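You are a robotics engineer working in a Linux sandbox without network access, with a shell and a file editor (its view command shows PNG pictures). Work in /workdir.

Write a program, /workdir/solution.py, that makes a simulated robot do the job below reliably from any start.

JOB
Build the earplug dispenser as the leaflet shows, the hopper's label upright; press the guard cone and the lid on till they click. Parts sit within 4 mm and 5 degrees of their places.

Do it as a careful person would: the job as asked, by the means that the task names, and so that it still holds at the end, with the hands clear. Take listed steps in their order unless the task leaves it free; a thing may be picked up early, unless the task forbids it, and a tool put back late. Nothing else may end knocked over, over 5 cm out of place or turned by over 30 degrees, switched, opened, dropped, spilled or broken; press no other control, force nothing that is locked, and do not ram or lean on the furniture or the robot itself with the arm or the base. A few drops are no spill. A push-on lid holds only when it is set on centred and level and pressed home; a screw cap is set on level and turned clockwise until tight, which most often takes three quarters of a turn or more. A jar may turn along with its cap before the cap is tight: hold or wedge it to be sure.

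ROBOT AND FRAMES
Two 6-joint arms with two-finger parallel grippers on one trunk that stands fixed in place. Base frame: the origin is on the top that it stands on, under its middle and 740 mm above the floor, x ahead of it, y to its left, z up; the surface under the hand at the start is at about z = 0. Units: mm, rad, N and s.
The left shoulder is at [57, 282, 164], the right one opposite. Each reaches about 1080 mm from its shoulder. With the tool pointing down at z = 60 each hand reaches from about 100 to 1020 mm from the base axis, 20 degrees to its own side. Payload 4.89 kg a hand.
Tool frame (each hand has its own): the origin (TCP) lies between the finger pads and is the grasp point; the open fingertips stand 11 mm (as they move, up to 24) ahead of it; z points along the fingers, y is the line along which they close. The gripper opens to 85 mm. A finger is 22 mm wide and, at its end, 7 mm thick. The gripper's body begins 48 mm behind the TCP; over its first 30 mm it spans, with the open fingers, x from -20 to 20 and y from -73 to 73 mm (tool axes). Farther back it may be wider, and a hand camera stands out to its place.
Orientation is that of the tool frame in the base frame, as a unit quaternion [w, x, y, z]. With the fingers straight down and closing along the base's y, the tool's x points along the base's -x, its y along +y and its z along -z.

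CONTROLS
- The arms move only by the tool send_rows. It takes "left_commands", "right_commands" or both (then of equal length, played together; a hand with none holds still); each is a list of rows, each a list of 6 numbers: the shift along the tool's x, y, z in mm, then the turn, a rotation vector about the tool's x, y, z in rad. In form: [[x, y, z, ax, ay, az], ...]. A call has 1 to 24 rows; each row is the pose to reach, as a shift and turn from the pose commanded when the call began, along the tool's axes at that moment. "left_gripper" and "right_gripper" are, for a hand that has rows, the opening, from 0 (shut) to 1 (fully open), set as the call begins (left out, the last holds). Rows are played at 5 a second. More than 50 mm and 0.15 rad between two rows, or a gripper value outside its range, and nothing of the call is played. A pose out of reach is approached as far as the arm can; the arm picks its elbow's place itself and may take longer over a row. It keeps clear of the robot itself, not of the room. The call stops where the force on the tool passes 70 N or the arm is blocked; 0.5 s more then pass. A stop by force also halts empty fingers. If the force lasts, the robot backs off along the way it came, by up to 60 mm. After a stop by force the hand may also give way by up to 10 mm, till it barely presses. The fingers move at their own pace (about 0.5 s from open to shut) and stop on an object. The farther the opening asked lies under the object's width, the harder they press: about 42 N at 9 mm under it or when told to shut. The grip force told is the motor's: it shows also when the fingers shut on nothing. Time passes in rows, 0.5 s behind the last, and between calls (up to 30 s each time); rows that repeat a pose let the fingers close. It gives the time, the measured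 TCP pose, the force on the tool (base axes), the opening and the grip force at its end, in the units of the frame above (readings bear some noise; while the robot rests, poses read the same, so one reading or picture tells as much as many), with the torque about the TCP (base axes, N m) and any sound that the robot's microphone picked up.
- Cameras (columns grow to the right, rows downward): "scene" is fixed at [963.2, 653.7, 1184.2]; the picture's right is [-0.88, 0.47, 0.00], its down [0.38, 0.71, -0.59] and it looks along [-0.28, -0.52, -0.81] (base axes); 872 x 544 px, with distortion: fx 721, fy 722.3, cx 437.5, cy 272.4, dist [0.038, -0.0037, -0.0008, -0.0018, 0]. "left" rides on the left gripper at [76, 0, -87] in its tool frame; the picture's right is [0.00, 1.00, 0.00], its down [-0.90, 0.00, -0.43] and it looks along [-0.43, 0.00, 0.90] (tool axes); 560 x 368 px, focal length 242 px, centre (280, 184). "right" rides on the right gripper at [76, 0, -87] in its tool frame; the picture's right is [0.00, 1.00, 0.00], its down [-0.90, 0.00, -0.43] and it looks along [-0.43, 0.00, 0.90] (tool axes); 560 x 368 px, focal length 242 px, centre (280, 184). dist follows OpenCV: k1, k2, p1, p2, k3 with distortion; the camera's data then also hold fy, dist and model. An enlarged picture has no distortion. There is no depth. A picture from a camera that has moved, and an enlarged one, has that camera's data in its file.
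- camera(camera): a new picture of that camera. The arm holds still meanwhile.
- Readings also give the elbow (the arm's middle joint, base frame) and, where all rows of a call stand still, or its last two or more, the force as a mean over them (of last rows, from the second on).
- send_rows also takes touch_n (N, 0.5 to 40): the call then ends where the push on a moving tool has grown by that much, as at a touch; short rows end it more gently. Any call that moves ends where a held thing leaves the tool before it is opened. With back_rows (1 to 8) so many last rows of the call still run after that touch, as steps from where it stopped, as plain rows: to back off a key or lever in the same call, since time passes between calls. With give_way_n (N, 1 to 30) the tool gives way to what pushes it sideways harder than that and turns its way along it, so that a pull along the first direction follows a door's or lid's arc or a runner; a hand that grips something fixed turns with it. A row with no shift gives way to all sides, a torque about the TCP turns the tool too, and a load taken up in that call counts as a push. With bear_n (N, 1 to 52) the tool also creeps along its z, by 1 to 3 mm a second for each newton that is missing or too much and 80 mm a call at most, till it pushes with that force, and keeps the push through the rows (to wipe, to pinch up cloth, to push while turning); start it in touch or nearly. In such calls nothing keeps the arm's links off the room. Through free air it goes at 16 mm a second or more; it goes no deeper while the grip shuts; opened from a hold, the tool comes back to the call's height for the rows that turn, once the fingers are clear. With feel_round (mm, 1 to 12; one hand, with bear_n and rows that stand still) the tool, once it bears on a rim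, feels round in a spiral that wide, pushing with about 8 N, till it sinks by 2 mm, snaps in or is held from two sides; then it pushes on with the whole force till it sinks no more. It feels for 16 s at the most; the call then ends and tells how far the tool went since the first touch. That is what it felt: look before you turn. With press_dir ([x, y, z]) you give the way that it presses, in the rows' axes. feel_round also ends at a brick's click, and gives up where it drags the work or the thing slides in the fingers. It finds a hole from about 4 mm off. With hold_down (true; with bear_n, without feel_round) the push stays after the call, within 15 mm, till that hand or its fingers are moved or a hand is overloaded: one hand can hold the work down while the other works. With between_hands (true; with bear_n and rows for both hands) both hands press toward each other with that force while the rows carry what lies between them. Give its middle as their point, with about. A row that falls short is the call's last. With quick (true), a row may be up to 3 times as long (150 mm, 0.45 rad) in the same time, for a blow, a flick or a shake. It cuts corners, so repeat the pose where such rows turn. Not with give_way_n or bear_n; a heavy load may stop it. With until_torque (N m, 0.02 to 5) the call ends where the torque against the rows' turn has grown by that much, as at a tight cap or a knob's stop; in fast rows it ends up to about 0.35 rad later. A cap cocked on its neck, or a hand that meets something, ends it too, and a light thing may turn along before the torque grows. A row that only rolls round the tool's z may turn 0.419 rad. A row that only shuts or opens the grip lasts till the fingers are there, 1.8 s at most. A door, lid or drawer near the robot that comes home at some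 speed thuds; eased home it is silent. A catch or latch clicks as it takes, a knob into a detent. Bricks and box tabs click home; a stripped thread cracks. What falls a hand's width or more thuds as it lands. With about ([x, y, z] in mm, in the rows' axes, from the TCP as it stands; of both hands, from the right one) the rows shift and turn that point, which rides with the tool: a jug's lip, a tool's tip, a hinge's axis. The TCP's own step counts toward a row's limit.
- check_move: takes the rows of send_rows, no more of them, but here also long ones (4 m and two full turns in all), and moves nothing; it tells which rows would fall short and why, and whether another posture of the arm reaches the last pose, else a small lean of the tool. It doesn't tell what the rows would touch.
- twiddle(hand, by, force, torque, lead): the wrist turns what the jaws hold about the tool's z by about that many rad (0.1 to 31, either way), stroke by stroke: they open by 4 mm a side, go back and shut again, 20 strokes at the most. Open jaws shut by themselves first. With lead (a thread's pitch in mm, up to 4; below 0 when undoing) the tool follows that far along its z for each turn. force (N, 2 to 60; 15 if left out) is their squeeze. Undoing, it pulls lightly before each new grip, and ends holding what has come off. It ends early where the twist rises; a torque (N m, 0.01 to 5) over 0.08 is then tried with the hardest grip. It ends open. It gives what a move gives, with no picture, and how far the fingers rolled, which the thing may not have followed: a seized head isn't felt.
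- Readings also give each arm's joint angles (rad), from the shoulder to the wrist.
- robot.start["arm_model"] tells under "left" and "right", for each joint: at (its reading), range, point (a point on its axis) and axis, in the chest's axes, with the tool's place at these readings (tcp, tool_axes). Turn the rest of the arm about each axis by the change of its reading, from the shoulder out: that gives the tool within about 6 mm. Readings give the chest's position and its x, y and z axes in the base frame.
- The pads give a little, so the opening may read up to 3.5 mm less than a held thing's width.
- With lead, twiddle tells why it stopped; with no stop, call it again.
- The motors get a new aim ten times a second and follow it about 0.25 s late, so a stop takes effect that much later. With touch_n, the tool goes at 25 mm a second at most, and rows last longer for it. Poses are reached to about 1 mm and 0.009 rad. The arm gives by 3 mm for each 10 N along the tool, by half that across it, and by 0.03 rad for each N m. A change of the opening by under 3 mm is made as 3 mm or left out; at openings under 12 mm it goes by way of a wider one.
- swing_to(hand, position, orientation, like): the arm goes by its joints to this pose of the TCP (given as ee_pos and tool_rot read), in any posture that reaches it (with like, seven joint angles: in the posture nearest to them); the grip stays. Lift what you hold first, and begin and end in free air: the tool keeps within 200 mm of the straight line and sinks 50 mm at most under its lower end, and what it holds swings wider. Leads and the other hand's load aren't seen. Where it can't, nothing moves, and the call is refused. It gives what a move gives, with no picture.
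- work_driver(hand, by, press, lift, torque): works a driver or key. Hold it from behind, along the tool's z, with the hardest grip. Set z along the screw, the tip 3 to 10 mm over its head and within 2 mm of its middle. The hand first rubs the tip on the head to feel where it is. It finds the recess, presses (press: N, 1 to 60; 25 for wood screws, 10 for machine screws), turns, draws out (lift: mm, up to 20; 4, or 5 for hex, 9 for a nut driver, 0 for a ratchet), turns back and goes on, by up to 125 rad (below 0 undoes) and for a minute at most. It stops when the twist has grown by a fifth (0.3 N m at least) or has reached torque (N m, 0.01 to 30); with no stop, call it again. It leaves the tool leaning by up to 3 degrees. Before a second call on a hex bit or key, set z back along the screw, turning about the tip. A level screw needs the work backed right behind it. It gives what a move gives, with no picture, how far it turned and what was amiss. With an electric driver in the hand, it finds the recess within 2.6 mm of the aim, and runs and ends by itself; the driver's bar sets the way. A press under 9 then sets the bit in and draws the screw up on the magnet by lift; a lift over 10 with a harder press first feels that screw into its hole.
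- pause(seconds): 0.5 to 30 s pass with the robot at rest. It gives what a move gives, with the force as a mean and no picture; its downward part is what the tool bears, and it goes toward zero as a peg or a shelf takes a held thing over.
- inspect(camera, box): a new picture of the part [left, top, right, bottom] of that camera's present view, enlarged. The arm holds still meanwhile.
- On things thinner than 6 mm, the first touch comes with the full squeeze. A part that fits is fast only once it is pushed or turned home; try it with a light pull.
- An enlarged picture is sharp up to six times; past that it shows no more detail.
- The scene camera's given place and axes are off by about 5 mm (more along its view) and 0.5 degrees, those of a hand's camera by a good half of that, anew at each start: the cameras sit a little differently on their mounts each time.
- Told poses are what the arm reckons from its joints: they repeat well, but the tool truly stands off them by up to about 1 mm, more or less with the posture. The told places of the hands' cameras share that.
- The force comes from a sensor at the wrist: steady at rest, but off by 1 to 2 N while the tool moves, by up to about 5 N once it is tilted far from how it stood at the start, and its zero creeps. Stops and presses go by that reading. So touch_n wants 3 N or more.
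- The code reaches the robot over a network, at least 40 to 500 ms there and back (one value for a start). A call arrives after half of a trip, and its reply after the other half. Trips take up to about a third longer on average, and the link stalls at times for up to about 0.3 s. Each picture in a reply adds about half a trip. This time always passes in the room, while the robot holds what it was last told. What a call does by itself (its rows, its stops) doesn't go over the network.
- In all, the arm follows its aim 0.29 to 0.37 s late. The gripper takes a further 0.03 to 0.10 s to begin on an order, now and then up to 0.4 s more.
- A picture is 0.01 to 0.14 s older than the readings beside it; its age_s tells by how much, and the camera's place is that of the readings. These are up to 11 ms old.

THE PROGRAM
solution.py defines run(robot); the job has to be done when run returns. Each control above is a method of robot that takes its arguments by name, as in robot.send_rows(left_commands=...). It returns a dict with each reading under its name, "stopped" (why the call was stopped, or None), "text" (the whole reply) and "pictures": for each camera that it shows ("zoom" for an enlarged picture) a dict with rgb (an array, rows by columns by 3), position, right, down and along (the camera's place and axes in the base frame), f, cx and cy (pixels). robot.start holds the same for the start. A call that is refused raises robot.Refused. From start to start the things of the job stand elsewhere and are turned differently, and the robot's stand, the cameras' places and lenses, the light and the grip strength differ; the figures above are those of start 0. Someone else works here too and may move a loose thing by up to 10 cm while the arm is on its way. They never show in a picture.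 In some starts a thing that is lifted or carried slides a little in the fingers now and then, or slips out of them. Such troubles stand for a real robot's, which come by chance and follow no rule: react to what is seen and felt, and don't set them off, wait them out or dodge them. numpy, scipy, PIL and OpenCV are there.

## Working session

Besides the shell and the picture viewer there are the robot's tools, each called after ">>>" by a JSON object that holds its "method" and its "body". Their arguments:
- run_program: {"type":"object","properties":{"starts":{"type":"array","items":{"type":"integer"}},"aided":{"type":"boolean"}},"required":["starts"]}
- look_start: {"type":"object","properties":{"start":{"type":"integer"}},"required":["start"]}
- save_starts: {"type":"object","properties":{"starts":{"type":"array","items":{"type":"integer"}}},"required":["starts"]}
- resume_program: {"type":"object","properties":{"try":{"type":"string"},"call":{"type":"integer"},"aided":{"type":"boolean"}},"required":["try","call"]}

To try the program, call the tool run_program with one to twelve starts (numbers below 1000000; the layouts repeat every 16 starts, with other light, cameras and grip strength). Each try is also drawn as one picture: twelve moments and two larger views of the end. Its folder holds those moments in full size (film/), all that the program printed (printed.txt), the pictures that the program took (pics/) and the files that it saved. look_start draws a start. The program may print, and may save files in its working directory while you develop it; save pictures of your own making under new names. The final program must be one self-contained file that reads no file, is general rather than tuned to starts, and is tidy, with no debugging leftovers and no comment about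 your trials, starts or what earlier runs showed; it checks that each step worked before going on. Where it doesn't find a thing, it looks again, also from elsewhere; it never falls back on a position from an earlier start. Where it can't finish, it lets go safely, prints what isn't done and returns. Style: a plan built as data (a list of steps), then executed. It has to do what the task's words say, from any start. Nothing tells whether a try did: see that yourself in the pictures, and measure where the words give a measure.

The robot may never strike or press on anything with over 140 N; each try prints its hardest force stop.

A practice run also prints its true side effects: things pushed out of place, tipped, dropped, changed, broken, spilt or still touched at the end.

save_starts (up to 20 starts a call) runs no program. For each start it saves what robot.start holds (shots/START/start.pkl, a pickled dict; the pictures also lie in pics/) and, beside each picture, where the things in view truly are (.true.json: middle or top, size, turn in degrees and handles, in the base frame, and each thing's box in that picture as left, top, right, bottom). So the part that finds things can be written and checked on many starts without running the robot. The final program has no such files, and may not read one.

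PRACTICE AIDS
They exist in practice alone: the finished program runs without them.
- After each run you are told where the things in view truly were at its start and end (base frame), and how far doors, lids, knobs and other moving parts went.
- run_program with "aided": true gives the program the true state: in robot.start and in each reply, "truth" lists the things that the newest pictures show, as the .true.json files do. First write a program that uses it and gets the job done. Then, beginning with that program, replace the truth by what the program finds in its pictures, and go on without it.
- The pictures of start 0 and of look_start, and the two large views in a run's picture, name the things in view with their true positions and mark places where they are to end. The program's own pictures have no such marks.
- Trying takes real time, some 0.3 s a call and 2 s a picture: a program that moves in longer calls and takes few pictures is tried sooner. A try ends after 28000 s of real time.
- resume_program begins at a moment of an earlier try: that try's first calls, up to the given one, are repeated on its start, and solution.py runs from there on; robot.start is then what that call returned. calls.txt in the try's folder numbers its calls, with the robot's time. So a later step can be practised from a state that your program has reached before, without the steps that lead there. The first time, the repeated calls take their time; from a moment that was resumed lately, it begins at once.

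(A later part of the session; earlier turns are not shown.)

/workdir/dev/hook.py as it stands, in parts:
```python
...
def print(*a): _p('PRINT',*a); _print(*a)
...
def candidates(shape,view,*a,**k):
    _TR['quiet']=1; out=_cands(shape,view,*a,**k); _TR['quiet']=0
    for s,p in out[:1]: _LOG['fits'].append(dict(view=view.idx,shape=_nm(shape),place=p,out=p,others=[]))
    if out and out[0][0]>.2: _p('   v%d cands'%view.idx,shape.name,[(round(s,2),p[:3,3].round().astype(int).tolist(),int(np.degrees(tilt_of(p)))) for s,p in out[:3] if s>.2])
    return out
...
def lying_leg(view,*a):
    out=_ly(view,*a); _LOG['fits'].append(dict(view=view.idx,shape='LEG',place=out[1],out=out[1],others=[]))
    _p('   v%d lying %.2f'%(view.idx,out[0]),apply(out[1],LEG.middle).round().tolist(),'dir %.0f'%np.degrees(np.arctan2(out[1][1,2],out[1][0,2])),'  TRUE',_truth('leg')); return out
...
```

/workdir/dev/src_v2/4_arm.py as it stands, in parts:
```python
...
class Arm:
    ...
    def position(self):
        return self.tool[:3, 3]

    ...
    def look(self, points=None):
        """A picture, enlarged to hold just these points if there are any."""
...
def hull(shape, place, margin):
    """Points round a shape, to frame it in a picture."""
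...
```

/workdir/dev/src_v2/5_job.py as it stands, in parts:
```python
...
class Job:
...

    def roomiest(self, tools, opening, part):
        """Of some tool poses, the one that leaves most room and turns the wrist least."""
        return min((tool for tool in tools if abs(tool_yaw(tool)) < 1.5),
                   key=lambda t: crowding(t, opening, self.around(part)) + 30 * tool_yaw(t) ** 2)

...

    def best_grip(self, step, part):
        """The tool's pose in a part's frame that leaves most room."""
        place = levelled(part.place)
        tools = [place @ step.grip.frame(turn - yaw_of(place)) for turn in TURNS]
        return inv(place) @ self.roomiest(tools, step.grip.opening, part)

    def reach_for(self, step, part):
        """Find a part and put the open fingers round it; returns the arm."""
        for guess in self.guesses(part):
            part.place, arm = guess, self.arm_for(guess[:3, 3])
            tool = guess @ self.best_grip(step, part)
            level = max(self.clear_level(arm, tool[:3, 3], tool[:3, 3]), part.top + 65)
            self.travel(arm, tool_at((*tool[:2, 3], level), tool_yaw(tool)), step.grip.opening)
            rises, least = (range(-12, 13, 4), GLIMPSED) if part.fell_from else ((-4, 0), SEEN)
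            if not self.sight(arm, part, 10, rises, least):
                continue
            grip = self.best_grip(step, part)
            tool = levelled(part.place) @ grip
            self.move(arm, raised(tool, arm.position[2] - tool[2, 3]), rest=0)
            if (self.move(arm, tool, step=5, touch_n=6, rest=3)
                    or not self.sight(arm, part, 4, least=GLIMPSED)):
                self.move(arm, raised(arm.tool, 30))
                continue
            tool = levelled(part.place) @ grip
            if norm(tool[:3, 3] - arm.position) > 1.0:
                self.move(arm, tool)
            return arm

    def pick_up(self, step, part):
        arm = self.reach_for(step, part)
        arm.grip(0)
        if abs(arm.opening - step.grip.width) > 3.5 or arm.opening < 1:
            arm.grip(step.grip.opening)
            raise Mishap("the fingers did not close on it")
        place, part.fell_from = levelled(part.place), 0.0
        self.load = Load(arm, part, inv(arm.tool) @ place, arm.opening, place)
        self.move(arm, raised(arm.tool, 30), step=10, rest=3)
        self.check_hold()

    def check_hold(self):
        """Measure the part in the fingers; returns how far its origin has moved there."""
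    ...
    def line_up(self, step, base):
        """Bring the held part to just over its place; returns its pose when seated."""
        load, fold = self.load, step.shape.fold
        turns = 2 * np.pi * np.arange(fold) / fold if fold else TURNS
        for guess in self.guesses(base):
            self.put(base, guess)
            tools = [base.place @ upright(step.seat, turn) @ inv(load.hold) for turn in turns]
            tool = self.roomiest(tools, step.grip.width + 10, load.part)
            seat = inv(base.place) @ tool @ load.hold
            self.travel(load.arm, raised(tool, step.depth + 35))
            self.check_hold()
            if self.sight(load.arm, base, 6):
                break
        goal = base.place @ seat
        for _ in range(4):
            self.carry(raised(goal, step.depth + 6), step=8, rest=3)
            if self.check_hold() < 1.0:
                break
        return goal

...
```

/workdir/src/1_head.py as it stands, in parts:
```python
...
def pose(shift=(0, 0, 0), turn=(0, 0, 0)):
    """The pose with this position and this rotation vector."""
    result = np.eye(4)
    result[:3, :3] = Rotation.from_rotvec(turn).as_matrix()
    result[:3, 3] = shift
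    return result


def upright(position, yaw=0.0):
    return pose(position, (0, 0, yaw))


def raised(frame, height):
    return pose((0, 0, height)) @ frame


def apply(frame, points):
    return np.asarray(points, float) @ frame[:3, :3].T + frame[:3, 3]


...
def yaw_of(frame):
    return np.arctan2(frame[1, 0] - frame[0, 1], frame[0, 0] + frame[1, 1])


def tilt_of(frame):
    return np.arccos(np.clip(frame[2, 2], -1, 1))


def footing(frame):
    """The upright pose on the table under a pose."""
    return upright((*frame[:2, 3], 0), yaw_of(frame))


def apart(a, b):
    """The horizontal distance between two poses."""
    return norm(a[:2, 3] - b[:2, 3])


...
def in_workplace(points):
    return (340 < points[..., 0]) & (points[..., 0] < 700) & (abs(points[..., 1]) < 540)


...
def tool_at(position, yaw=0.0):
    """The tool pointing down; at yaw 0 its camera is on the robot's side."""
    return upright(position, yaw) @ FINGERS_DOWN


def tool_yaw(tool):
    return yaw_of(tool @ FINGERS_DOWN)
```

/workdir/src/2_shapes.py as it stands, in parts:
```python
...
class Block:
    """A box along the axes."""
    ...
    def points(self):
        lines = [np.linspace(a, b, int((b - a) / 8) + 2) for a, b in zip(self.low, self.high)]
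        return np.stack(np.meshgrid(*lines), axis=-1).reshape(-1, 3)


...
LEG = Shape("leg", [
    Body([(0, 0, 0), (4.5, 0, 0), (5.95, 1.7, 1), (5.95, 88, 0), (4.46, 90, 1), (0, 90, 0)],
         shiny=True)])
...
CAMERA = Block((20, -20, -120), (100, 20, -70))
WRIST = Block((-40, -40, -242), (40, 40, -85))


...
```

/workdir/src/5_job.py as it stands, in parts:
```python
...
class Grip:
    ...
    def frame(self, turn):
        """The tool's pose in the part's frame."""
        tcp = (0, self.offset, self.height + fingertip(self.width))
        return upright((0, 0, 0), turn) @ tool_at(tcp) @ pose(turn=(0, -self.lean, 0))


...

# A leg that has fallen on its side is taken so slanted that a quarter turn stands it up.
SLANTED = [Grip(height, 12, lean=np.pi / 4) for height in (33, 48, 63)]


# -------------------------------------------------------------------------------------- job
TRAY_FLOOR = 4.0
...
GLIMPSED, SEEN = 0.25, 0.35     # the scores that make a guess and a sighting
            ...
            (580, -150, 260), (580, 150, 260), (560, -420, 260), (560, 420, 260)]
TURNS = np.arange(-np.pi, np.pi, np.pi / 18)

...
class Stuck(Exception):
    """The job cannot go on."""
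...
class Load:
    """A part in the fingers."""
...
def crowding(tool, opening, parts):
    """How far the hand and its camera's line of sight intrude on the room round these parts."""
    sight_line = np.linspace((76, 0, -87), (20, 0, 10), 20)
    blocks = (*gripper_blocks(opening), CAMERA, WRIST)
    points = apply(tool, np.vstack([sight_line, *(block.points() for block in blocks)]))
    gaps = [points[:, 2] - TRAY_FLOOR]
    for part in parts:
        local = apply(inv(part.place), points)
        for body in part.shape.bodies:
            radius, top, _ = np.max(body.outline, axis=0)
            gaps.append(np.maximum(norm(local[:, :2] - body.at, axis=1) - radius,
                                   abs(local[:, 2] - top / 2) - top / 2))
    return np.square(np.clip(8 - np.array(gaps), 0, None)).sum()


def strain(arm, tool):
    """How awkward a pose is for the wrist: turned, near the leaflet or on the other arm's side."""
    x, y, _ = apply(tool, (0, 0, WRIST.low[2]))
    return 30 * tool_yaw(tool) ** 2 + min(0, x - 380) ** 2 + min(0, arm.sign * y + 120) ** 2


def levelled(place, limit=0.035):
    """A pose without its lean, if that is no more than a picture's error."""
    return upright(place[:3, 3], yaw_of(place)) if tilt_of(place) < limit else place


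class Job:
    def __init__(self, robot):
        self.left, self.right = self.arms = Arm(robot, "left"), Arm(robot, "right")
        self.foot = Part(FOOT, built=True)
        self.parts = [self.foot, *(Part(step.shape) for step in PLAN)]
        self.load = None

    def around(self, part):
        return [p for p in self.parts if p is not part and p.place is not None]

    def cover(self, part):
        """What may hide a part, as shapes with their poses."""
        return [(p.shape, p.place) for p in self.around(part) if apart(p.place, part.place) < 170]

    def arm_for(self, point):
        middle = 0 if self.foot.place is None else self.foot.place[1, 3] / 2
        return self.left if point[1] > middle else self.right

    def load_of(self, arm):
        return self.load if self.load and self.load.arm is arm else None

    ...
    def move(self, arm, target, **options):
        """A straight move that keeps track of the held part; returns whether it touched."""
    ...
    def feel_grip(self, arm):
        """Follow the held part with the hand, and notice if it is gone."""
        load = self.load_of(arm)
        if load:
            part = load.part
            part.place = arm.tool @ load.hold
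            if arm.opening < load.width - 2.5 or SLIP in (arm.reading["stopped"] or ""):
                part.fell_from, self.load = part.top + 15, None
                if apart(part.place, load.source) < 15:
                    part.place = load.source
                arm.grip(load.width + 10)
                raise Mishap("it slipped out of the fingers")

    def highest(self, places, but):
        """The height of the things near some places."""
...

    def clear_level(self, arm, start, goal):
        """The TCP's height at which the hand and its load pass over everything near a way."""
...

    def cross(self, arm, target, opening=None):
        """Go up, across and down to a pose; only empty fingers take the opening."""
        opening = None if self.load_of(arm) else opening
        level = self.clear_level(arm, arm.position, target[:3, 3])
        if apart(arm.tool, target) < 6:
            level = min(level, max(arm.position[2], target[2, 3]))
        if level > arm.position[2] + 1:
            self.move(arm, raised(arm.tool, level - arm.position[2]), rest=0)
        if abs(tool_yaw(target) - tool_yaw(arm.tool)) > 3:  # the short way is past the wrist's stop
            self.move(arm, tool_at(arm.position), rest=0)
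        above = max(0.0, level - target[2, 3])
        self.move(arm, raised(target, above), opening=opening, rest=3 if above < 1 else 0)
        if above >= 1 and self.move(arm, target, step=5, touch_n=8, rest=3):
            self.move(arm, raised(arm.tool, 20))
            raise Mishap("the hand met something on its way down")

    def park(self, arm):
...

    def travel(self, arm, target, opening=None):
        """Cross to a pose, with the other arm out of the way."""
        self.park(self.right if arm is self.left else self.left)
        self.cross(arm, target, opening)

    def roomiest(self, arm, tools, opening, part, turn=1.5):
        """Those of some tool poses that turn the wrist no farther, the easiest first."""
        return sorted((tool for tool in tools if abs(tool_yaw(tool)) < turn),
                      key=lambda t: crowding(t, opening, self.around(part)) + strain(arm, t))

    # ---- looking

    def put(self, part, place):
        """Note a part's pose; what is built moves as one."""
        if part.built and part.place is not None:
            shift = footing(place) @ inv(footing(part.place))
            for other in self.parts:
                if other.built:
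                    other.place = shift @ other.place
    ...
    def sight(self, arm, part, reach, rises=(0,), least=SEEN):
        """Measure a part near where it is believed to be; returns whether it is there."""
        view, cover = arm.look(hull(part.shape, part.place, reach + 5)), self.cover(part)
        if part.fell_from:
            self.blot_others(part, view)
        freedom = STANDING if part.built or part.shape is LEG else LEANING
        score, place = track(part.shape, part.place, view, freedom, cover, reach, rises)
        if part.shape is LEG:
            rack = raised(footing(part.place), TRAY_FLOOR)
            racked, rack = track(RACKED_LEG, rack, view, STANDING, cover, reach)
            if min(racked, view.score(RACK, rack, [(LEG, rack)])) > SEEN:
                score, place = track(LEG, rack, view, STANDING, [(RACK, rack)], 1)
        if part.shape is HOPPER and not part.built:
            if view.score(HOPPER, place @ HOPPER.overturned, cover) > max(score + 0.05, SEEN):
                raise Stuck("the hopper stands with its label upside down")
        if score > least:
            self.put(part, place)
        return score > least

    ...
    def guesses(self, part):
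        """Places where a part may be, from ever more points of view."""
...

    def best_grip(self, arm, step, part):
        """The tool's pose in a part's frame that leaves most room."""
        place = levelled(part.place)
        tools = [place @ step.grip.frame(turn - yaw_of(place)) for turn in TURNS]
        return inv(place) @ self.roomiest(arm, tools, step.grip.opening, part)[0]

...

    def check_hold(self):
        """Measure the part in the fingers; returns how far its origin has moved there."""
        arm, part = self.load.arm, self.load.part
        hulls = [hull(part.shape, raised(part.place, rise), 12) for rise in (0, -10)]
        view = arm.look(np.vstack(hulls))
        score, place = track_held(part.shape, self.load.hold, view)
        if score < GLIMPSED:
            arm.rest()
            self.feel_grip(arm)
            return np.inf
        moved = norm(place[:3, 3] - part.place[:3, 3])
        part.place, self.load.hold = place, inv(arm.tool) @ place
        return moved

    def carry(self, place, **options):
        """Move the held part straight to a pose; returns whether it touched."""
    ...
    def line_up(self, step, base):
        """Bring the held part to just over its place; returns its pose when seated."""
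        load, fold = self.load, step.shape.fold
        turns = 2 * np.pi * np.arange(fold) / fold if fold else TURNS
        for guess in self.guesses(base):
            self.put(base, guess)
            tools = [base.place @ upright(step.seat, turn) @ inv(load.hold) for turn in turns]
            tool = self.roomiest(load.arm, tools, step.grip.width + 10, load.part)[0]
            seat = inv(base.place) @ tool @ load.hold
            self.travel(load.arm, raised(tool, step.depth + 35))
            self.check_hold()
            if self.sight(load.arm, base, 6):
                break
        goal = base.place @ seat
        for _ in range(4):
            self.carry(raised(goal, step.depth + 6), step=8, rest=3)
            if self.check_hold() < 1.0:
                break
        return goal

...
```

```bash
cd /workdir && cat > dev/legs.sh <<'P'
#!/bin/bash
# trace after the first forced drop, compact; $1 run_start, $2 lines
sed -n '/forced drop/,$p' /workdir/runs/$1/trace.txt | grep -v "cands\|slipped out" | sed -E 's/\| ?\[[0-9]+, -?[0-9]+, (49|59)\] t0 y-?[0-9]+//g; s/TRUE \[[0-9]+, -?[0-9]+, (49|59)\] t0 y-?[0-9]+/TRUE/; s/ +/ /g; s/, /,/g; s/; the commanded.*//' | cut -c1-${3:-150} | head -${2:-40}
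P
chmod +x dev/legs.sh; for s in 23 24; do echo "## $s"; dev/legs.sh 026_start$s 42; done
```

```text
## 23
 124 #54 ! forced drop at [535.0,-38.0,190.0] row 8 of 11
 124 #54 ! now leg [594,-377,49] t0 y79 | [592,-80,15] t103 y107
 130 #55 ! send_rows heard: thud
 130 #55 ~ true in-hand change [-13.7,-46.4,153.7] tilt 103 open 0.0 at [592.0,-80.0,15.0]
 135 #59 v19 leg 0.04 [524.2,-48.3,119.7] t[0.1,0.2] y-14.0 moved 14.5 TRUE | [592,-80,15] t103 y107
 135 #59 v19 leg 0.02 [534.2,-42.0,4.0] t[-0.0,-0.0] y-14.0 moved 3.9 TRUE | [592,-80,15] t103 y107
 138 #61 v20 lying 0.29 [590.0,-76.0,6.0] dir 158 TRUE | [592,-80,15] t103 y107
 147 #63 v21 leg 0.17 [396.4,-167.3,12.0] t[-0.0,0.0] y0.0 moved 14.9 TRUE | [592,-80,15] t103 y107
 147 #63 v21 leg 0.13 [396.8,-165.6,4.0] t[0.0,-0.0] y-0.0 moved 11.1 TRUE | [592,-80,15] t103 y107
 152 #65 v22 leg 0.10 [593.3,-63.0,-14.4] t[-11.7,0.2] y-0.0 moved 9.2 TRUE | [592,-80,15] t103 y107
 152 #65 v22 leg 0.12 [601.3,-64.3,4.0] t[-0.0,-0.0] y-0.0 moved 8.4 TRUE | [592,-80,15] t103 y107
 160 #68 v23 lying 0.49 [592.0,-80.0,6.0] dir 165 TRUE | [592,-80,15] t103 y107
 172 #71 v24 lying 0.52 [592.0,-80.0,6.0] dir 158 TRUE | [592,-80,15] t103 y107
 177 #72 ! send_rows the right upper arm leant on something,up to 20 N
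 182 #73 ! send_rows the right upper arm leant on something,up to 37 N
 186 #74 ! send_rows the right upper arm leant on something,up to 73 N
 186 #74 ! send_rows stopped in row 15 (right hand): the arm was blocked (upper arm on something outside)
 188 #75 ! send_rows the right upper arm leant on something,up to 71 N
 188 #75 ! send_rows stopped in row 10 (right hand): the arm was blocked (upper arm on something outside)
 190 #76 ! send_rows the right upper arm leant on something,up to 67 N
 192 #77 ! send_rows the right upper arm leant on something,up to 63 N
 193 #78 ! send_rows the right upper arm leant on something,up to 26 N
 199 #79 ! send_rows the right upper arm leant on something,up to 40 N
 202 #80 ! send_rows the right upper arm leant on something,up to 74 N
 202 #80 ! send_rows stopped in row 14 (right hand): the arm was blocked (upper arm on something outside)
 205 #81 ! send_rows the right upper arm leant on something,up to 70 N
 205 #81 ! send_rows stopped in row 10 (right hand): the arm was blocked (upper arm on something outside)
 206 #82 ! send_rows the right upper arm leant on something,up to 66 N
 209 #83 ! send_rows the right upper arm leant on something,up to 60 N
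 221 #86 ! send_rows the right upper arm leant on something,up to 28 N
 226 #87 ! send_rows the right upper arm leant on something,up to 53 N
 227 #88 ! send_rows the right upper arm leant on something,up to 52 N
 229 #89 ! send_rows the right upper arm leant on something,up to 47 N
 230 #90 ! send_rows the right upper arm leant on something,up to 45 N
 232 #91 ! send_rows the right upper arm leant on something,up to 45 N
 232 #92 v25 held leg 0.47 [550.0,-63.2,36.0] t[53.4,-20.9] y-21.1 change [-0.0,0.0,0.7] [0.0,-0.1,-0.6] TRUE | [593,-79,44] t103 y102
 234 #93 ! send_rows the right upper arm leant on something,up to 16 N
 240 #94 ~ true in-hand change [-0.2,-1.2,-0.4] tilt 14 open 12.0 at [506.0,19.0,117.0]
 240 #95 v26 held leg 0.42 [511.4,27.1,60.3] t[3.8,3.7] y50.5 change [1.3,0.2,11.3] [-0.2,4.9,1.2] TRUE | [506,19,117] t14 y70
 240 #96 v27 foot 0.51 [521.9,-29.9,-0.2] t[0.1,0.0] y11.7 moved 0.7 TRUE [523,-30,18] t0 y12
 243 #97 ~ true in-hand change [0.8,0.2,0.7] tilt 8 open 12.0 at [502.0,13.0,97.0]
 243 #98 v28 held leg 0.41 [510.9,25.2,42.6] t[0.0,-0.4] y51.8 change [-0.0,0.0,-0.2] [-0.0,-0.1,-0.1] TRUE | [502,13,97] t8 y71
## 24
 141 #56 ! forced drop at [592.0,-225.0,191.0] row 3 of 13
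 141 #56 ! now leg [596,-345,49] t0 y76 
 147 #57 ! send_rows heard: thud
 147 #57 ~ true in-hand change [29.4,-0.9,108.2] tilt 0 open 0.0 at [591.0,-226.0,49.0]
 154 #61 v19 leg 0.15 [593.8,-227.6,120.1] t[0.2,-0.2] y-5.3 moved 5.2 TRUE 
 154 #61 v19 leg 0.25 [591.9,-225.7,4.0] t[-0.0,-0.0] y-5.3 moved 0.6 TRUE 
 156 #63 v20 lying 0.23 [547.0,-59.0,6.0] dir 0 TRUE 
 167 #65 v21 leg 0.09 [508.3,-227.8,96.3] t[2.5,-0.0] y-0.0 moved 9.3 TRUE 
 167 #65 v21 leg 0.28 [503.1,-235.4,4.0] t[0.0,0.0] y-0.0 moved 4.8 TRUE 
 171 #67 v22 leg 0.17 [596.1,-349.3,-8.0] t[0.0,0.0] y-0.0 moved 13.2 TRUE 
 171 #67 v22 leg 0.45 [596.7,-344.4,4.0] t[0.0,0.0] y0.0 moved 0.6 TRUE 
 171 #67 v22 leg 0.00 [596.7,-344.4,4.0] t[0.0,0.0] y0.0 moved 0.0 TRUE 
 175 #69 v23 lying 0.21 [479.0,-320.0,6.0] dir 38 TRUE 
 185 #71 v24 leg 0.16 [607.2,-236.3,-7.3] t[-7.7,7.4] y0.0 moved 3.5 TRUE 
 185 #71 v24 leg 0.08 [602.2,-230.2,4.0] t[-0.0,0.0] y0.0 moved 11.3 TRUE 
 188 #73 v25 leg 0.22 [600.6,-232.9,0.9] t[-5.0,4.9] y0.0 moved 1.1 TRUE 
 188 #73 v25 leg 0.15 [591.7,-225.3,4.0] t[-0.0,-0.0] y0.0 moved 12.7 TRUE 
 192 #75 v26 lying 0.24 [467.0,-120.0,6.0] dir 175 TRUE 
 202 #77 v27 leg 0.15 [398.7,-274.7,86.3] t[2.5,-5.8] y-0.0 moved 17.3 TRUE 
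 202 #77 v27 leg 0.27 [409.8,-262.6,4.0] t[-0.0,-0.0] y-0.0 moved 4.6 TRUE 
 206 #79 v28 leg 0.39 [593.1,-225.4,-0.1] t[-0.3,0.2] y0.0 moved 0.9 TRUE 
 206 #79 v28 leg 0.15 [591.5,-225.2,4.0] t[-0.0,-0.0] y0.0 moved 2.5 TRUE 
 220 #83 v29 leg 0.27 [593.0,-225.6,-0.2] t[-0.3,0.2] y0.0 moved 0.3 TRUE 
 220 #83 v29 leg 0.14 [592.4,-225.4,3.9] t[-0.0,-0.0] y0.0 moved 0.7 TRUE 
 225 #86 v30 held leg 0.50 [591.5,-225.9,33.7] t[0.1,0.1] y0.3 change [-0.2,-0.0,-4.3] [0.0,0.1,-0.3] TRUE | [591,-226,79] t0 y92 
 234 #90 v31 held leg 0.52 [508.0,49.4,71.6] t[-0.1,-0.3] y2.1 change [0.3,0.0,-0.2] [-0.0,0.0,0.1] TRUE | [508,49,116] t0 y94 
 234 #91 v32 foot 0.62 [545.9,8.0,0.1] t[0.0,-0.0] y42.2 moved 0.2 TRUE [545,8,18] t0 y162
 239 #93 v33 held leg 0.51 [508.7,48.6,42.2] t[0.0,0.1] y2.1 change [0.1,0.0,-0.1] [-0.1,-0.1,0.4] TRUE | [509,49,87] t0 y95 
 245 #94 is_home True [-0.0,0.1,0.2] t[0.0,0.1] y-0.1
 253 #99 v34 leg 0.79 [505.6,49.4,15.1] t[1.2,0.1] y2.2 moved 2.8 TRUE 
 253 #99 == leg
 259 #102 v35 leg 0.62 [597.0,-344.3,4.0] t[-0.0,0.0] y-0.0 moved 2.2 TRUE 
 259 #102 v35 leg 0.72 [597.0,-344.3,4.0] t[-0.0,-0.0] y-0.0 moved 2.1 TRUE 
 259 #102 v35 leg 0.72 [597.0,-344.3,4.0] t[-0.0,-0.0] y0.0 moved 0.0 TRUE 
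 267 #105 v36 leg 0.40 [597.0,-344.3,4.0] t[-0.0,-0.0] y0.0 moved 0.0 TRUE 
 267 #105 v36 leg 0.63 [596.6,-344.3,4.1] t[0.0,-0.0] y0.0 moved 0.4 TRUE 
 267 #105 v36 leg 0.59 [596.7,-344.3,4.1] t[0.0,-0.0] y-0.0 moved 0.1 TRUE 
 271 #108 v37 held leg 0.53 [597.0,-344.1,34.2] t[-0.1,-0.1] y-0.3 change [0.0,0.3,-0.1] [-0.0,0.0,0.3] TRUE [597,-344,79] t0 y77 
 274 #111 ! forced drop at [529.0,-46.0,200.0] row 11 of 11
 274 #111 ! now leg [528,-45,59] t0 y67 
 281 #112 ! send_rows heard: thud
 281 #112 ~ true in-hand change [29.5,0.6,107.5] tilt 0 open 0.0 at [528.0,-45.0,59.0]
```

```bash
cd /workdir && python3 - <<'P'
def sub(f,a,b):
    s=open(f).read(); assert s.count(a)==1,(f,a,s.count(a)); open(f,'w').write(s.replace(a,b))
J='src/5_job.py'; S='src/2_shapes.py'
sub(J,'''
# A leg that has fallen on its side is taken so slanted that a quarter turn stands it up.
SLANTED = [Grip(height, 12, lean=np.pi / 4) for height in (33, 48, 63)]
''','')
sub(J,"CAMERA, WRIST)","CAMERA)")
sub(S,"WRIST = Block((-40, -40, -242), (40, 40, -85))\n","")
s=open(J).read()
a=s.index("def strain("); b=s.index("def levelled("); s=s[:a]+s[b:]
a=s.index("    def roomiest("); b=s.index("    # ---- looking")
s=s[:a]+'''    def roomiest(self, tools, opening, part, turn=1.5):
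        """Of some tool poses, the one that leaves most room and turns the wrist least."""
        return min((tool for tool in tools if abs(tool_yaw(tool)) < turn),
                   key=lambda t: crowding(t, opening, self.around(part)) + 30 * tool_yaw(t) ** 2)

'''+s[b:]
a=s.index("    def best_grip("); b=s.index("    def check_hold(")
s=s[:a]+'''    def best_grip(self, step, part):
        """The tool's pose in a part's frame that leaves most room."""
        place = levelled(part.place)
        tools = [place @ step.grip.frame(turn - yaw_of(place)) for turn in TURNS]
        return inv(place) @ self.roomiest(tools, step.grip.opening, part)

    def reach_standing(self, arm, step, part):
        """Put the open fingers round a part; returns whether it is there."""
        tool = part.place @ self.best_grip(step, part)
        level = max(self.clear_level(arm, tool[:3, 3], tool[:3, 3]), part.top + 65)
        self.travel(arm, tool_at((*tool[:2, 3], level), tool_yaw(tool)), step.grip.opening)
        rises, least = (range(-12, 13, 4), GLIMPSED) if part.fell_from else ((-4, 0), SEEN)
        if not self.sight(arm, part, 10, rises, least):
            return False
        grip = self.best_grip(step, part)
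        tool = levelled(part.place) @ grip
        self.move(arm, raised(tool, arm.position[2] - tool[2, 3]), rest=0)
        if (self.move(arm, tool, step=5, touch_n=6, rest=3)
                or not (self.sight(arm, part, 4, least=GLIMPSED) or part.fell_from)):
            self.move(arm, raised(arm.tool, 30))
            return False
        tool = levelled(part.place) @ grip
        if norm(tool[:3, 3] - arm.position) > 1.0:
            self.move(arm, tool)
        return True

    def reach_lying(self, arm, step, part):
        """Put the open fingers round the end of a lying leg; returns whether it is there."""
        middle, opening = apply(part.place, LEG.middle), step.grip.width + 14
        level = self.clear_level(arm, middle, middle)
        self.travel(arm, tool_at((middle[0] + 30, middle[1], level)), opening)
        view = arm.look(hull(LEG, part.place, 60))
        score, place = lying_leg(view, middle, 30, self.cover(part))
        if score < GLIMPSED:
            return False
        ends = [place, place @ LEG.overturned]
        for end in sorted(ends, key=lambda end: abs(tool_yaw(end @ CROSSWISE))):
            tool = end @ CROSSWISE
            if abs(tool_yaw(tool)) < 2.3 and not crowding(raised(tool, 12), 0, self.around(part)):
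                self.move(arm, tool_at((*tool[:2, 3], level)), rest=0)
                self.move(arm, raised(tool, level - tool[2, 3]), rest=0)
                self.move(arm, raised(tool, 30), step=5, touch_n=6)
                self.move(arm, raised(tool, -5), step=1.5, touch_n=4)
                self.move(arm, raised(arm.tool, 2))
                rise = arm.position[2] - tool[2, 3]
                if rise < 18:
                    part.place = raised(end, rise)
                    return True
                self.move(arm, raised(tool, level - tool[2, 3]), rest=0)
        return False

    def close_on(self, arm, grip):
        """Shut the fingers; returns whether they hold a thing of the right width."""
        arm.grip(0)
        holds = abs(arm.opening - grip.width) < 3.5 and arm.opening > 1
        if not holds:
            arm.grip(grip.opening)
        return holds

    def pick_up(self, step, part):
        """Find a part, lift it, and measure how it sits in the fingers."""
        for guess in self.guesses(part):
            part.place, arm = guess, self.arm_for(guess[:3, 3])
            reach = self.reach_lying if lies(guess) else self.reach_standing
            if reach(arm, step, part) and self.close_on(arm, step.grip):
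                break
        place, part.fell_from = levelled(part.place), 0.0
        self.load = Load(arm, part, inv(arm.tool) @ place, arm.opening, place)
        self.move(arm, raised(arm.tool, 30), step=10, rest=3)
        if lies(place):
            self.hand_over(step.grip)
        self.check_hold()

    def hand_over(self, grip):
        """Turn a leg that is held crosswise upright, and pass it to the other hand."""
        load, giver, taker = self.load, self.load.arm, self.other(self.load.arm)
        place, tool = upright(MEETING), upright(MEETING) @ grip.frame(0)
        self.travel(giver, tool_at((MEETING[0], -giver.sign * 20, MEETING[2])))
        self.carry(upright(MEETING, -giver.sign * np.pi / 2))
        self.move(taker, raised(tool, 80), opening=grip.opening + 20)
        if self.move(taker, tool, step=5, touch_n=6, rest=3) or not self.close_on(taker, grip):
            self.move(taker, raised(tool, 80))
            raise Stuck("the fallen leg could not be passed to the other hand")
        giver.grip(grip.opening)
        self.load = Load(taker, load.part, inv(taker.tool) @ place, taker.opening, load.source)
        self.move(giver, giver.tool @ pose((0, 0, -150)))
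        self.park(giver)

'''+s[b:]
open(J,'w').write(s)
sub(J,'''        if abs(tool_yaw(target) - tool_yaw(arm.tool)) > 3:  # the short way is past the wrist's stop
            self.move(arm, tool_at(arm.position), rest=0)
''','')
sub(J,"tool = self.roomiest(load.arm, tools, step.grip.width + 10, load.part)[0]","tool = self.roomiest(tools, step.grip.width + 10, load.part)")
sub(J,"def roomiest(self, tools, opening, part, turn=1.5):","def roomiest(self, tools, opening, part):")
sub(J,"abs(tool_yaw(tool)) < turn),","abs(tool_yaw(tool)) < 1.5),")
sub(J,"self.park(self.right if arm is self.left else self.left)","self.park(self.other(arm))")
sub(J,'''    def load_of(self, arm):''','''    def other(self, arm):
        return self.right if arm is self.left else self.left

    def load_of(self, arm):''')
sub(J,'''TURNS = np''','''MEETING = (540, 0, 240)         # where one hand passes a leg to the other
CROSSWISE = pose((-19.5, 0, 16), (0, np.pi / 2, 0))     # the tool on a lying leg, in its frame
TURNS = np''')
sub(J,'''class Job:''','''def lies(place):
    return tilt_of(place) > 1.2


class Job:''')
sub(J,'''        if part.fell_from:
            levels = np.arange(2, self.highest(below[None, :2, 3], part) + 10, 8)
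            found += candidates(part.shape, view, [raised(below, z) for z in levels], 80,
                                count=6, leaning=True)
            if part.shape is LEG:
                others = [(p.shape, p.place) for p in self.around(part)]
                found.append(lying_leg(view, view.tool[:3, 3], 160, others))
''','''        if part.fell_from and part.shape is LEG:
            others = [(p.shape, p.place) for p in self.around(part)]
            found.append(lying_leg(view, view.tool[:3, 3], 160, others))
        elif part.fell_from:
            levels = np.arange(2, self.highest(below[None, :2, 3], part) + 10, 8)
            found += candidates(part.shape, view, [raised(below, z) for z in levels], 80,
                                count=6, leaning=True)
''')
sub(J,'''                if apart(part.place, load.source) < 15:
                    part.place = load.source
''','''                below = raised(footing(part.place), TRAY_FLOOR)
                part.place = load.source if apart(below, load.source) < 15 else below
''')
sub('src/1_head.py',"(points[..., 0] < 700)","(points[..., 0] < 720)")
P
python3 - <<'P'
import glob,numpy as np
exec(''.join(open(f).read() for f in sorted(glob.glob('/workdir/src/*.py'))))
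np.set_printoptions(suppress=True,precision=2)
p=upright((600,0,6),0)@pose(turn=(0,np.pi/2,0))@pose(-LEG.middle)
for e in (p,p@LEG.overturned): t=e@CROSSWISE; print(e[:3,3],t,tool_yaw(t))
print(upright(MEETING,np.pi/2)@CROSSWISE)
P
dev/legs.sh 026_start20 60 130 | grep -v " leg 0\.[01]" | head -40
```

```text
[555.   0.   6.] [[ -1.    0.    0.  571. ]
 [  0.    1.    0.    0. ]
 [ -0.    0.   -1.   25.5]
 [  0.    0.    0.    1. ]] 0.0
[645.   0.   6.] [[  1.    0.    0.  629. ]
 [  0.   -1.   -0.   -0. ]
 [  0.    0.   -1.   25.5]
 [  0.    0.    0.    1. ]] -3.141592653589793
[[  0.   -1.    0.  540. ]
 [  0.    0.    1.  -19.5]
 [ -1.    0.    0.  256. ]
 [  0.    0.    0.    1. ]]
 128 #55 ! forced drop at [622.0,-115.0,192.0] row 6 of 13
 128 #55 ! now leg [634,-335,49] t0 y106 | [681,-123,6] t90 y82 
 133 #56 ! send_rows heard: thud
 133 #56 ~ true in-hand change [35.6,-108.6,105.3] tilt 0 open 0.0 at [600.0,-220.0,49.0]
 139 #60 v19 leg 0.24 [612.2,-115.1,116.2] t[3.1,-1.5] y6.7 moved 6.6 TRUE | [681,-123,6] t90 y82 
 141 #62 v20 lying 0.45 [673.0,-122.0,6.0] dir 172 TRUE | [681,-123,6] t90 y82 
 153 #66 v22 leg 0.23 [632.2,-339.8,-4.0] t[-0.0,0.0] y0.0 moved 9.7 TRUE | [681,-123,6] t90 y82 
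 153 #66 v22 leg 0.47 [633.5,-335.0,4.0] t[0.0,0.0] y-0.0 moved 0.5 TRUE | [681,-123,6] t90 y82 
 157 #68 v23 lying 0.60 [680.0,-124.0,6.0] dir 172 TRUE | [681,-123,6] t90 y82 
 170 #72 v25 leg 0.22 [630.1,-332.7,-4.0] t[0.0,-0.0] y0.0 moved 8.7 TRUE | [681,-123,6] t90 y82 
 170 #72 v25 leg 0.50 [633.7,-334.7,4.0] t[0.0,-0.0] y0.0 moved 1.1 TRUE | [681,-123,6] t90 y82 
 175 #74 v26 lying 0.51 [678.0,-122.0,6.0] dir 168 TRUE | [681,-123,6] t90 y82 
 183 #76 v27 leg 0.49 [599.8,-219.4,4.0] t[0.1,-0.0] y0.0 moved 0.3 TRUE | [681,-123,6] t90 y82 
 186 #78 v28 leg 0.21 [597.1,-215.4,-0.0] t[0.0,0.0] y-0.0 moved 4.8 TRUE | [681,-123,6] t90 y82 
 186 #78 v28 leg 0.53 [599.9,-219.5,4.0] t[0.0,-0.0] y-0.0 moved 7.3 TRUE | [681,-123,6] t90 y82 
 189 #80 v29 lying 0.28 [502.0,-384.0,6.0] dir 0 TRUE | [681,-123,6] t90 y82 
 198 #82 v30 leg 0.29 [371.1,-229.9,64.7] t[7.1,-10.8] y-0.1 moved 10.3 TRUE | [681,-123,6] t90 y82 
 198 #82 v30 leg 0.20 [376.0,-222.0,4.0] t[-0.0,-0.0] y-0.1 moved 9.1 TRUE | [681,-123,6] t90 y82 
 218 #90 v32 leg 0.20 [632.4,-340.0,-4.0] t[-0.0,0.0] y0.0 moved 9.6 TRUE | [681,-123,6] t90 y82 
 218 #90 v32 leg 0.46 [633.8,-335.2,4.0] t[0.0,0.0] y-0.0 moved 0.4 TRUE | [681,-123,6] t90 y82 
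 225 #94 v33 lying 0.22 [594.0,94.0,6.0] dir 10 TRUE | [681,-123,6] t90 y82 
 241 #101 v36 lying 0.32 [463.0,-378.0,6.0] dir 158 TRUE | [681,-123,6] t90 y82 
 249 #103 v37 leg 0.49 [633.7,-334.7,4.0] t[0.0,-0.0] y-0.0 moved 1.8 TRUE | [681,-123,6] t90 y82 
 253 #105 v38 leg 0.49 [599.8,-219.6,4.0] t[0.0,-0.0] y-0.0 moved 0.6 TRUE | [681,-123,6] t90 y82 
 258 #108 v39 lying 0.25 [582.0,96.0,6.0] dir 10 TRUE | [681,-123,6] t90 y82 
 265 #110 v40 leg 0.32 [572.8,251.0,20.6] t[-13.3,-2.6] y-0.0 moved 12.2 TRUE | [681,-123,6] t90 y82 
 277 #114 v41 leg 0.26 [571.4,249.2,20.3] t[-13.3,-2.6] y-0.0 moved 2.3 TRUE | [681,-123,6] t90 y82 
 282 #117 PRINT The leg: the fingers did not close on it.
 287 #120 v42 leg 0.27 [575.8,248.5,9.4] t[-13.3,-2.6] y-0.0 moved 11.8 TRUE | [681,-123,6] t90 y82 
 307 #128 v44 lying 0.27 [589.0,95.0,6.0] dir 10 TRUE | [681,-123,6] t90 y82 
 314 #130 v45 leg 0.26 [562.0,248.4,54.3] t[-12.4,-0.0] y0.0 moved 12.2 TRUE | [681,-123,6] t90 y82 
```

```bash
cd /workdir && ls && ls src dev && cat dev/mk.sh && wc -l src/* && diff -r src dev/src_v2 | head -400
```

```text
dev
pics
runs
shots
solution.py
src
start0
view
dev:
5_job_v1.txt
base.py
clear.py
clear2.py
drops.sh
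geo.py
held.py
hook.py
layouts.npy
leaf.py
legs.sh
ly.pkl
ly.py
ly2.py
ly3.py
ly4.py
lyp.pkl
mc.py
mc2.py
mk.sh
mo14.pkl
mont.py
rep.py
solution_v2.txt
solution_v2_verified.txt
src_v2
sum.sh
t1.py
t2.py
t3.py
t4.py
t5.py
t6.py
t7.py
v1.py
v2.py

src:
1_head.py
2_shapes.py
3_vision.py
4_arm.py
5_job.py
#!/bin/bash
cd /workdir; python3 - "$@" <<'P'
import glob,sys
s='\n\n'.join(open(f).read().rstrip('\n')+'\n' for f in sorted(glob.glob('src/*.py')))
if 'final' not in sys.argv: s+='\n_DROP='+(sys.argv[1] if len(sys.argv)>1 else 'None')+'\n'+open('dev/hook.py').read()
open('solution.py','w').write(s); compile(s,'s','exec')
P
cd /tmp && python3 -c "import runpy; runpy.run_path('/workdir/solution.py')['run']" && echo loads; python3 -m pyflakes /workdir/solution.py 2>/dev/null | head
   87 src/1_head.py
  148 src/2_shapes.py
  304 src/3_vision.py
   95 src/4_arm.py
  546 src/5_job.py
 1180 total
diff -r src/1_head.py dev/src_v2/1_head.py
72,75d71
< def in_workplace(points):
<     return (340 < points[..., 0]) & (points[..., 0] < 720) & (abs(points[..., 1]) < 540)
< 
< 
diff -r src/2_shapes.py dev/src_v2/2_shapes.py
89c89
<         self.overturned = pose((0, 0, self.height), (np.pi, 0, 0))
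---
>         self.size = np.hypot(self.radius, self.height / 2)
diff -r src/3_vision.py dev/src_v2/3_vision.py
195c195
<     shifts = apply(tool_at((0, 0, 0), tool_yaw(tool)), slides)
---
>     shifts = slides @ tool[:3, :3].T
236,272d235
< 
< 
< # Middles and half sizes, along and across a lying leg, of patches on it and round it.
< ON_LEG = [(x, 0, 15, 5.5) for x in (-29, 0, 29)]
< OFF_LEG = [(0, -12, 45, 3), (0, 12, 45, 3), (-55, 0, 6, 5.5), (55, 0, 6, 5.5)]
< 
< 
< def lying_leg(view, centre, reach, others):
<     """The score and pose of the bar that looks most like a leg on its side.
< 
<     What the leg mirrors confuses its edges, so it is told by its contrast with the ground.
<     """
<     def square(values):
<         return values.reshape(int(np.sqrt(len(values))), -1, *values.shape[1:])
< 
<     points, eye = grid(reach + 62, 2.0) + (*centre[:2], 15), view.camera[:3, 3]
<     pixels = view.project(points).astype(np.float32)
<     plan = cv2.remap(view.rgb, square(pixels), None, cv2.INTER_LINEAR,
<                      borderMode=cv2.BORDER_REPLICATE)
<     ground = cv2.medianBlur(plan.astype(np.uint8), 19)
<     contrast = np.square(norm(plan - ground, axis=2) / (norm(ground, axis=2) + 14))
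<     free = view.inside(pixels)
<     for bodies, frame in (view.gripper, *((shape.bodies, place) for shape, place in others)):
<         for body in bodies:
<             free &= ~body.hides(apply(inv(frame), eye), apply(inv(frame), points))
<     marks = contrast / (contrast + 0.06) * cv2.erode(square(free).astype(float), np.ones((5, 5)))
<     marks = cv2.morphologyEx(marks, cv2.MORPH_CLOSE, np.ones((3, 3))).astype(np.float32)
<     allowed, found = in_workplace(points), []
<     for yaw in np.arange(0, np.pi, 0.06):
<         along, across, _ = map(square, apply(upright((0, 0, 0), -yaw), grid(62, 2.0)).T)
<         patches = [(abs(along - x) < length) & (abs(across - y) < width)
<                    for x, y, length, width in ON_LEG + OFF_LEG]
<         means = [cv2.filter2D(marks, -1, patch / patch.sum()).ravel() for patch in patches]
<         scores = allowed * (np.min(means[:3], axis=0) - np.max(means[3:], axis=0))
<         middle = upright((*points[scores.argmax(), :2], LEG.radius), yaw)
<         found.append((scores.max(), middle @ pose(turn=(0, np.pi / 2, 0)) @ pose(-LEG.middle)))
<     return best_of(found)
diff -r src/5_job.py dev/src_v2/5_job.py
8d7
<     lean: float = 0.0       # of the hand toward its camera, to keep the upper arm high
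17c16
<         return upright((0, 0, 0), turn) @ tool_at(tcp) @ pose(turn=(0, -self.lean, 0))
---
>         return upright((0, 0, 0), turn) @ tool_at(tcp)
34c33
<     *[Step(LEG, FOOT, (*socket, 14.2), 22, 4, Grip(50, 12, lean=0.26)) for socket in SOCKETS],
---
>     *[Step(LEG, FOOT, (*socket, 14.2), 22, 4, Grip(50, 12)) for socket in SOCKETS],
50a50
> WORKPLACE = (340, -540), (700, 540)
53,54d52
< MEETING = (540, 0, 240)         # where one hand passes a leg to the other
< CROSSWISE = pose((-19.5, 0, 16), (0, np.pi / 2, 0))     # the tool on a lying leg, in its frame
108,111d105
< def lies(place):
<     return tilt_of(place) > 1.2
< 
< 
130,132d123
<     def other(self, arm):
<         return self.right if arm is self.left else self.left
< 
157,158c148,149
<                 below = raised(footing(part.place), TRAY_FLOOR)
<                 part.place = load.source if apart(below, load.source) < 15 else below
---
>                 if apart(part.place, load.source) < 15:
>                     part.place = load.source
173c164
<         return max(top, *unseen) + HEADROOM + max(25.0, inv(load.hold)[2, 3] if load else 0)
---
>         return max(top, *unseen) + HEADROOM + max(25.0, load.hold[2, 3] if load else 0)
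196c187
<         self.park(self.other(arm))
---
>         self.park(self.right if arm is self.left else self.left)
229c220,221
<             if view.score(HOPPER, place @ HOPPER.overturned, cover) > max(score + 0.05, SEEN):
---
>             overturned = place @ pose((0, 0, HOPPER.height), (np.pi, 0, 0))
>             if view.score(HOPPER, overturned, cover) > max(score + 0.05, SEEN):
256,259c248
<         if part.fell_from and part.shape is LEG:
<             others = [(p.shape, p.place) for p in self.around(part)]
<             found.append(lying_leg(view, view.tool[:3, 3], 160, others))
<         elif part.fell_from:
---
>         if part.fell_from:
264c253
<                 if score > GLIMPSED and in_workplace(place[:3, 3])]
---
>                 if score > GLIMPSED and (np.clip(place[:2, 3], *WORKPLACE) == place[:2, 3]).all()]
327,381c316,317
<     def reach_standing(self, arm, step, part):
<         """Put the open fingers round a part; returns whether it is there."""
<         tool = part.place @ self.best_grip(step, part)
<         level = max(self.clear_level(arm, tool[:3, 3], tool[:3, 3]), part.top + 65)
<         self.travel(arm, tool_at((*tool[:2, 3], level), tool_yaw(tool)), step.grip.opening)
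<         rises, least = (range(-12, 13, 4), GLIMPSED) if part.fell_from else ((-4, 0), SEEN)
<         if not self.sight(arm, part, 10, rises, least):
<             return False
<         grip = self.best_grip(step, part)
<         tool = levelled(part.place) @ grip
<         self.move(arm, raised(tool, arm.position[2] - tool[2, 3]), rest=0)
<         if (self.move(arm, tool, step=5, touch_n=6, rest=3)
<                 or not (self.sight(arm, part, 4, least=GLIMPSED) or part.fell_from)):
<             self.move(arm, raised(arm.tool, 30))
<             return False
<         tool = levelled(part.place) @ grip
<         if norm(tool[:3, 3] - arm.position) > 1.0:
<             self.move(arm, tool)
<         return True
< 
<     def reach_lying(self, arm, step, part):
<         """Put the open fingers round the end of a lying leg; returns whether it is there."""
<         middle, opening = apply(part.place, LEG.middle), step.grip.width + 14
<         level = self.clear_level(arm, middle, middle)
<         self.travel(arm, tool_at((middle[0] + 30, middle[1], level)), opening)
<         view = arm.look(hull(LEG, part.place, 60))
<         score, place = lying_leg(view, middle, 30, self.cover(part))
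<         if score < GLIMPSED:
<             return False
<         ends = [place, place @ LEG.overturned]
<         for end in sorted(ends, key=lambda end: abs(tool_yaw(end @ CROSSWISE))):
<             tool = end @ CROSSWISE
<             if abs(tool_yaw(tool)) < 2.3 and not crowding(raised(tool, 12), 0, self.around(part)):
<                 self.move(arm, tool_at((*tool[:2, 3], level)), rest=0)
<                 self.move(arm, raised(tool, level - tool[2, 3]), rest=0)
<                 self.move(arm, raised(tool, 30), step=5, touch_n=6)
<                 self.move(arm, raised(tool, -5), step=1.5, touch_n=4)
<                 self.move(arm, raised(arm.tool, 2))
<                 rise = arm.position[2] - tool[2, 3]
<                 if rise < 18:
<                     part.place = raised(end, rise)
<                     return True
<                 self.move(arm, raised(tool, level - tool[2, 3]), rest=0)
<         return False
< 
<     def close_on(self, arm, grip):
<         """Shut the fingers; returns whether they hold a thing of the right width."""
<         arm.grip(0)
<         holds = abs(arm.opening - grip.width) < 3.5 and arm.opening > 1
<         if not holds:
<             arm.grip(grip.opening)
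<         return holds
< 
<     def pick_up(self, step, part):
<         """Find a part, lift it, and measure how it sits in the fingers."""
---
>     def reach_for(self, step, part):
>         """Find a part and put the open fingers round it; returns the arm."""
384,386c320,343
<             reach = self.reach_lying if lies(guess) else self.reach_standing
<             if reach(arm, step, part) and self.close_on(arm, step.grip):
<                 break
---
>             tool = guess @ self.best_grip(step, part)
>             level = max(self.clear_level(arm, tool[:3, 3], tool[:3, 3]), part.top + 65)
>             self.travel(arm, tool_at((*tool[:2, 3], level), tool_yaw(tool)), step.grip.opening)
>             rises, least = (range(-12, 13, 4), GLIMPSED) if part.fell_from else ((-4, 0), SEEN)
>             if not self.sight(arm, part, 10, rises, least):
>                 continue
>             grip = self.best_grip(step, part)
>             tool = levelled(part.place) @ grip
>             self.move(arm, raised(tool, arm.position[2] - tool[2, 3]), rest=0)
>             if (self.move(arm, tool, step=5, touch_n=6, rest=3)
>                     or not self.sight(arm, part, 4, least=GLIMPSED)):
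>                 self.move(arm, raised(arm.tool, 30))
>                 continue
>             tool = levelled(part.place) @ grip
>             if norm(tool[:3, 3] - arm.position) > 1.0:
>                 self.move(arm, tool)
>             return arm
> 
>     def pick_up(self, step, part):
>         arm = self.reach_for(step, part)
>         arm.grip(0)
>         if abs(arm.opening - step.grip.width) > 3.5 or arm.opening < 1:
>             arm.grip(step.grip.opening)
>             raise Mishap("the fingers did not close on it")
390,391d346
<         if lies(place):
<             self.hand_over(step.grip)
394,408d348
<     def hand_over(self, grip):
<         """Turn a leg that is held crosswise upright, and pass it to the other hand."""
<         load, giver, taker = self.load, self.load.arm, self.other(self.load.arm)
<         place, tool = upright(MEETING), upright(MEETING) @ grip.frame(0)
<         self.travel(giver, tool_at((MEETING[0], -giver.sign * 20, MEETING[2])))
<         self.carry(upright(MEETING, -giver.sign * np.pi / 2))
<         self.move(taker, raised(tool, 80), opening=grip.opening + 20)
<         if self.move(taker, tool, step=5, touch_n=6, rest=3) or not self.close_on(taker, grip):
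<             self.move(taker, raised(tool, 80))
<             raise Stuck("the fallen leg could not be passed to the other hand")
<         giver.grip(grip.opening)
<         self.load = Load(taker, load.part, inv(taker.tool) @ place, taker.opening, load.source)
<         self.move(giver, giver.tool @ pose((0, 0, -150)))
<         self.park(giver)
< 
457,458c397
<                 down = (-arm.tool[2, :3]).tolist()
<                 arm.send(np.zeros((4, 6)), bear_n=10, feel_round=4, press_dir=down)
---
>                 arm.send(np.zeros((4, 6)), bear_n=10, feel_round=4)
```

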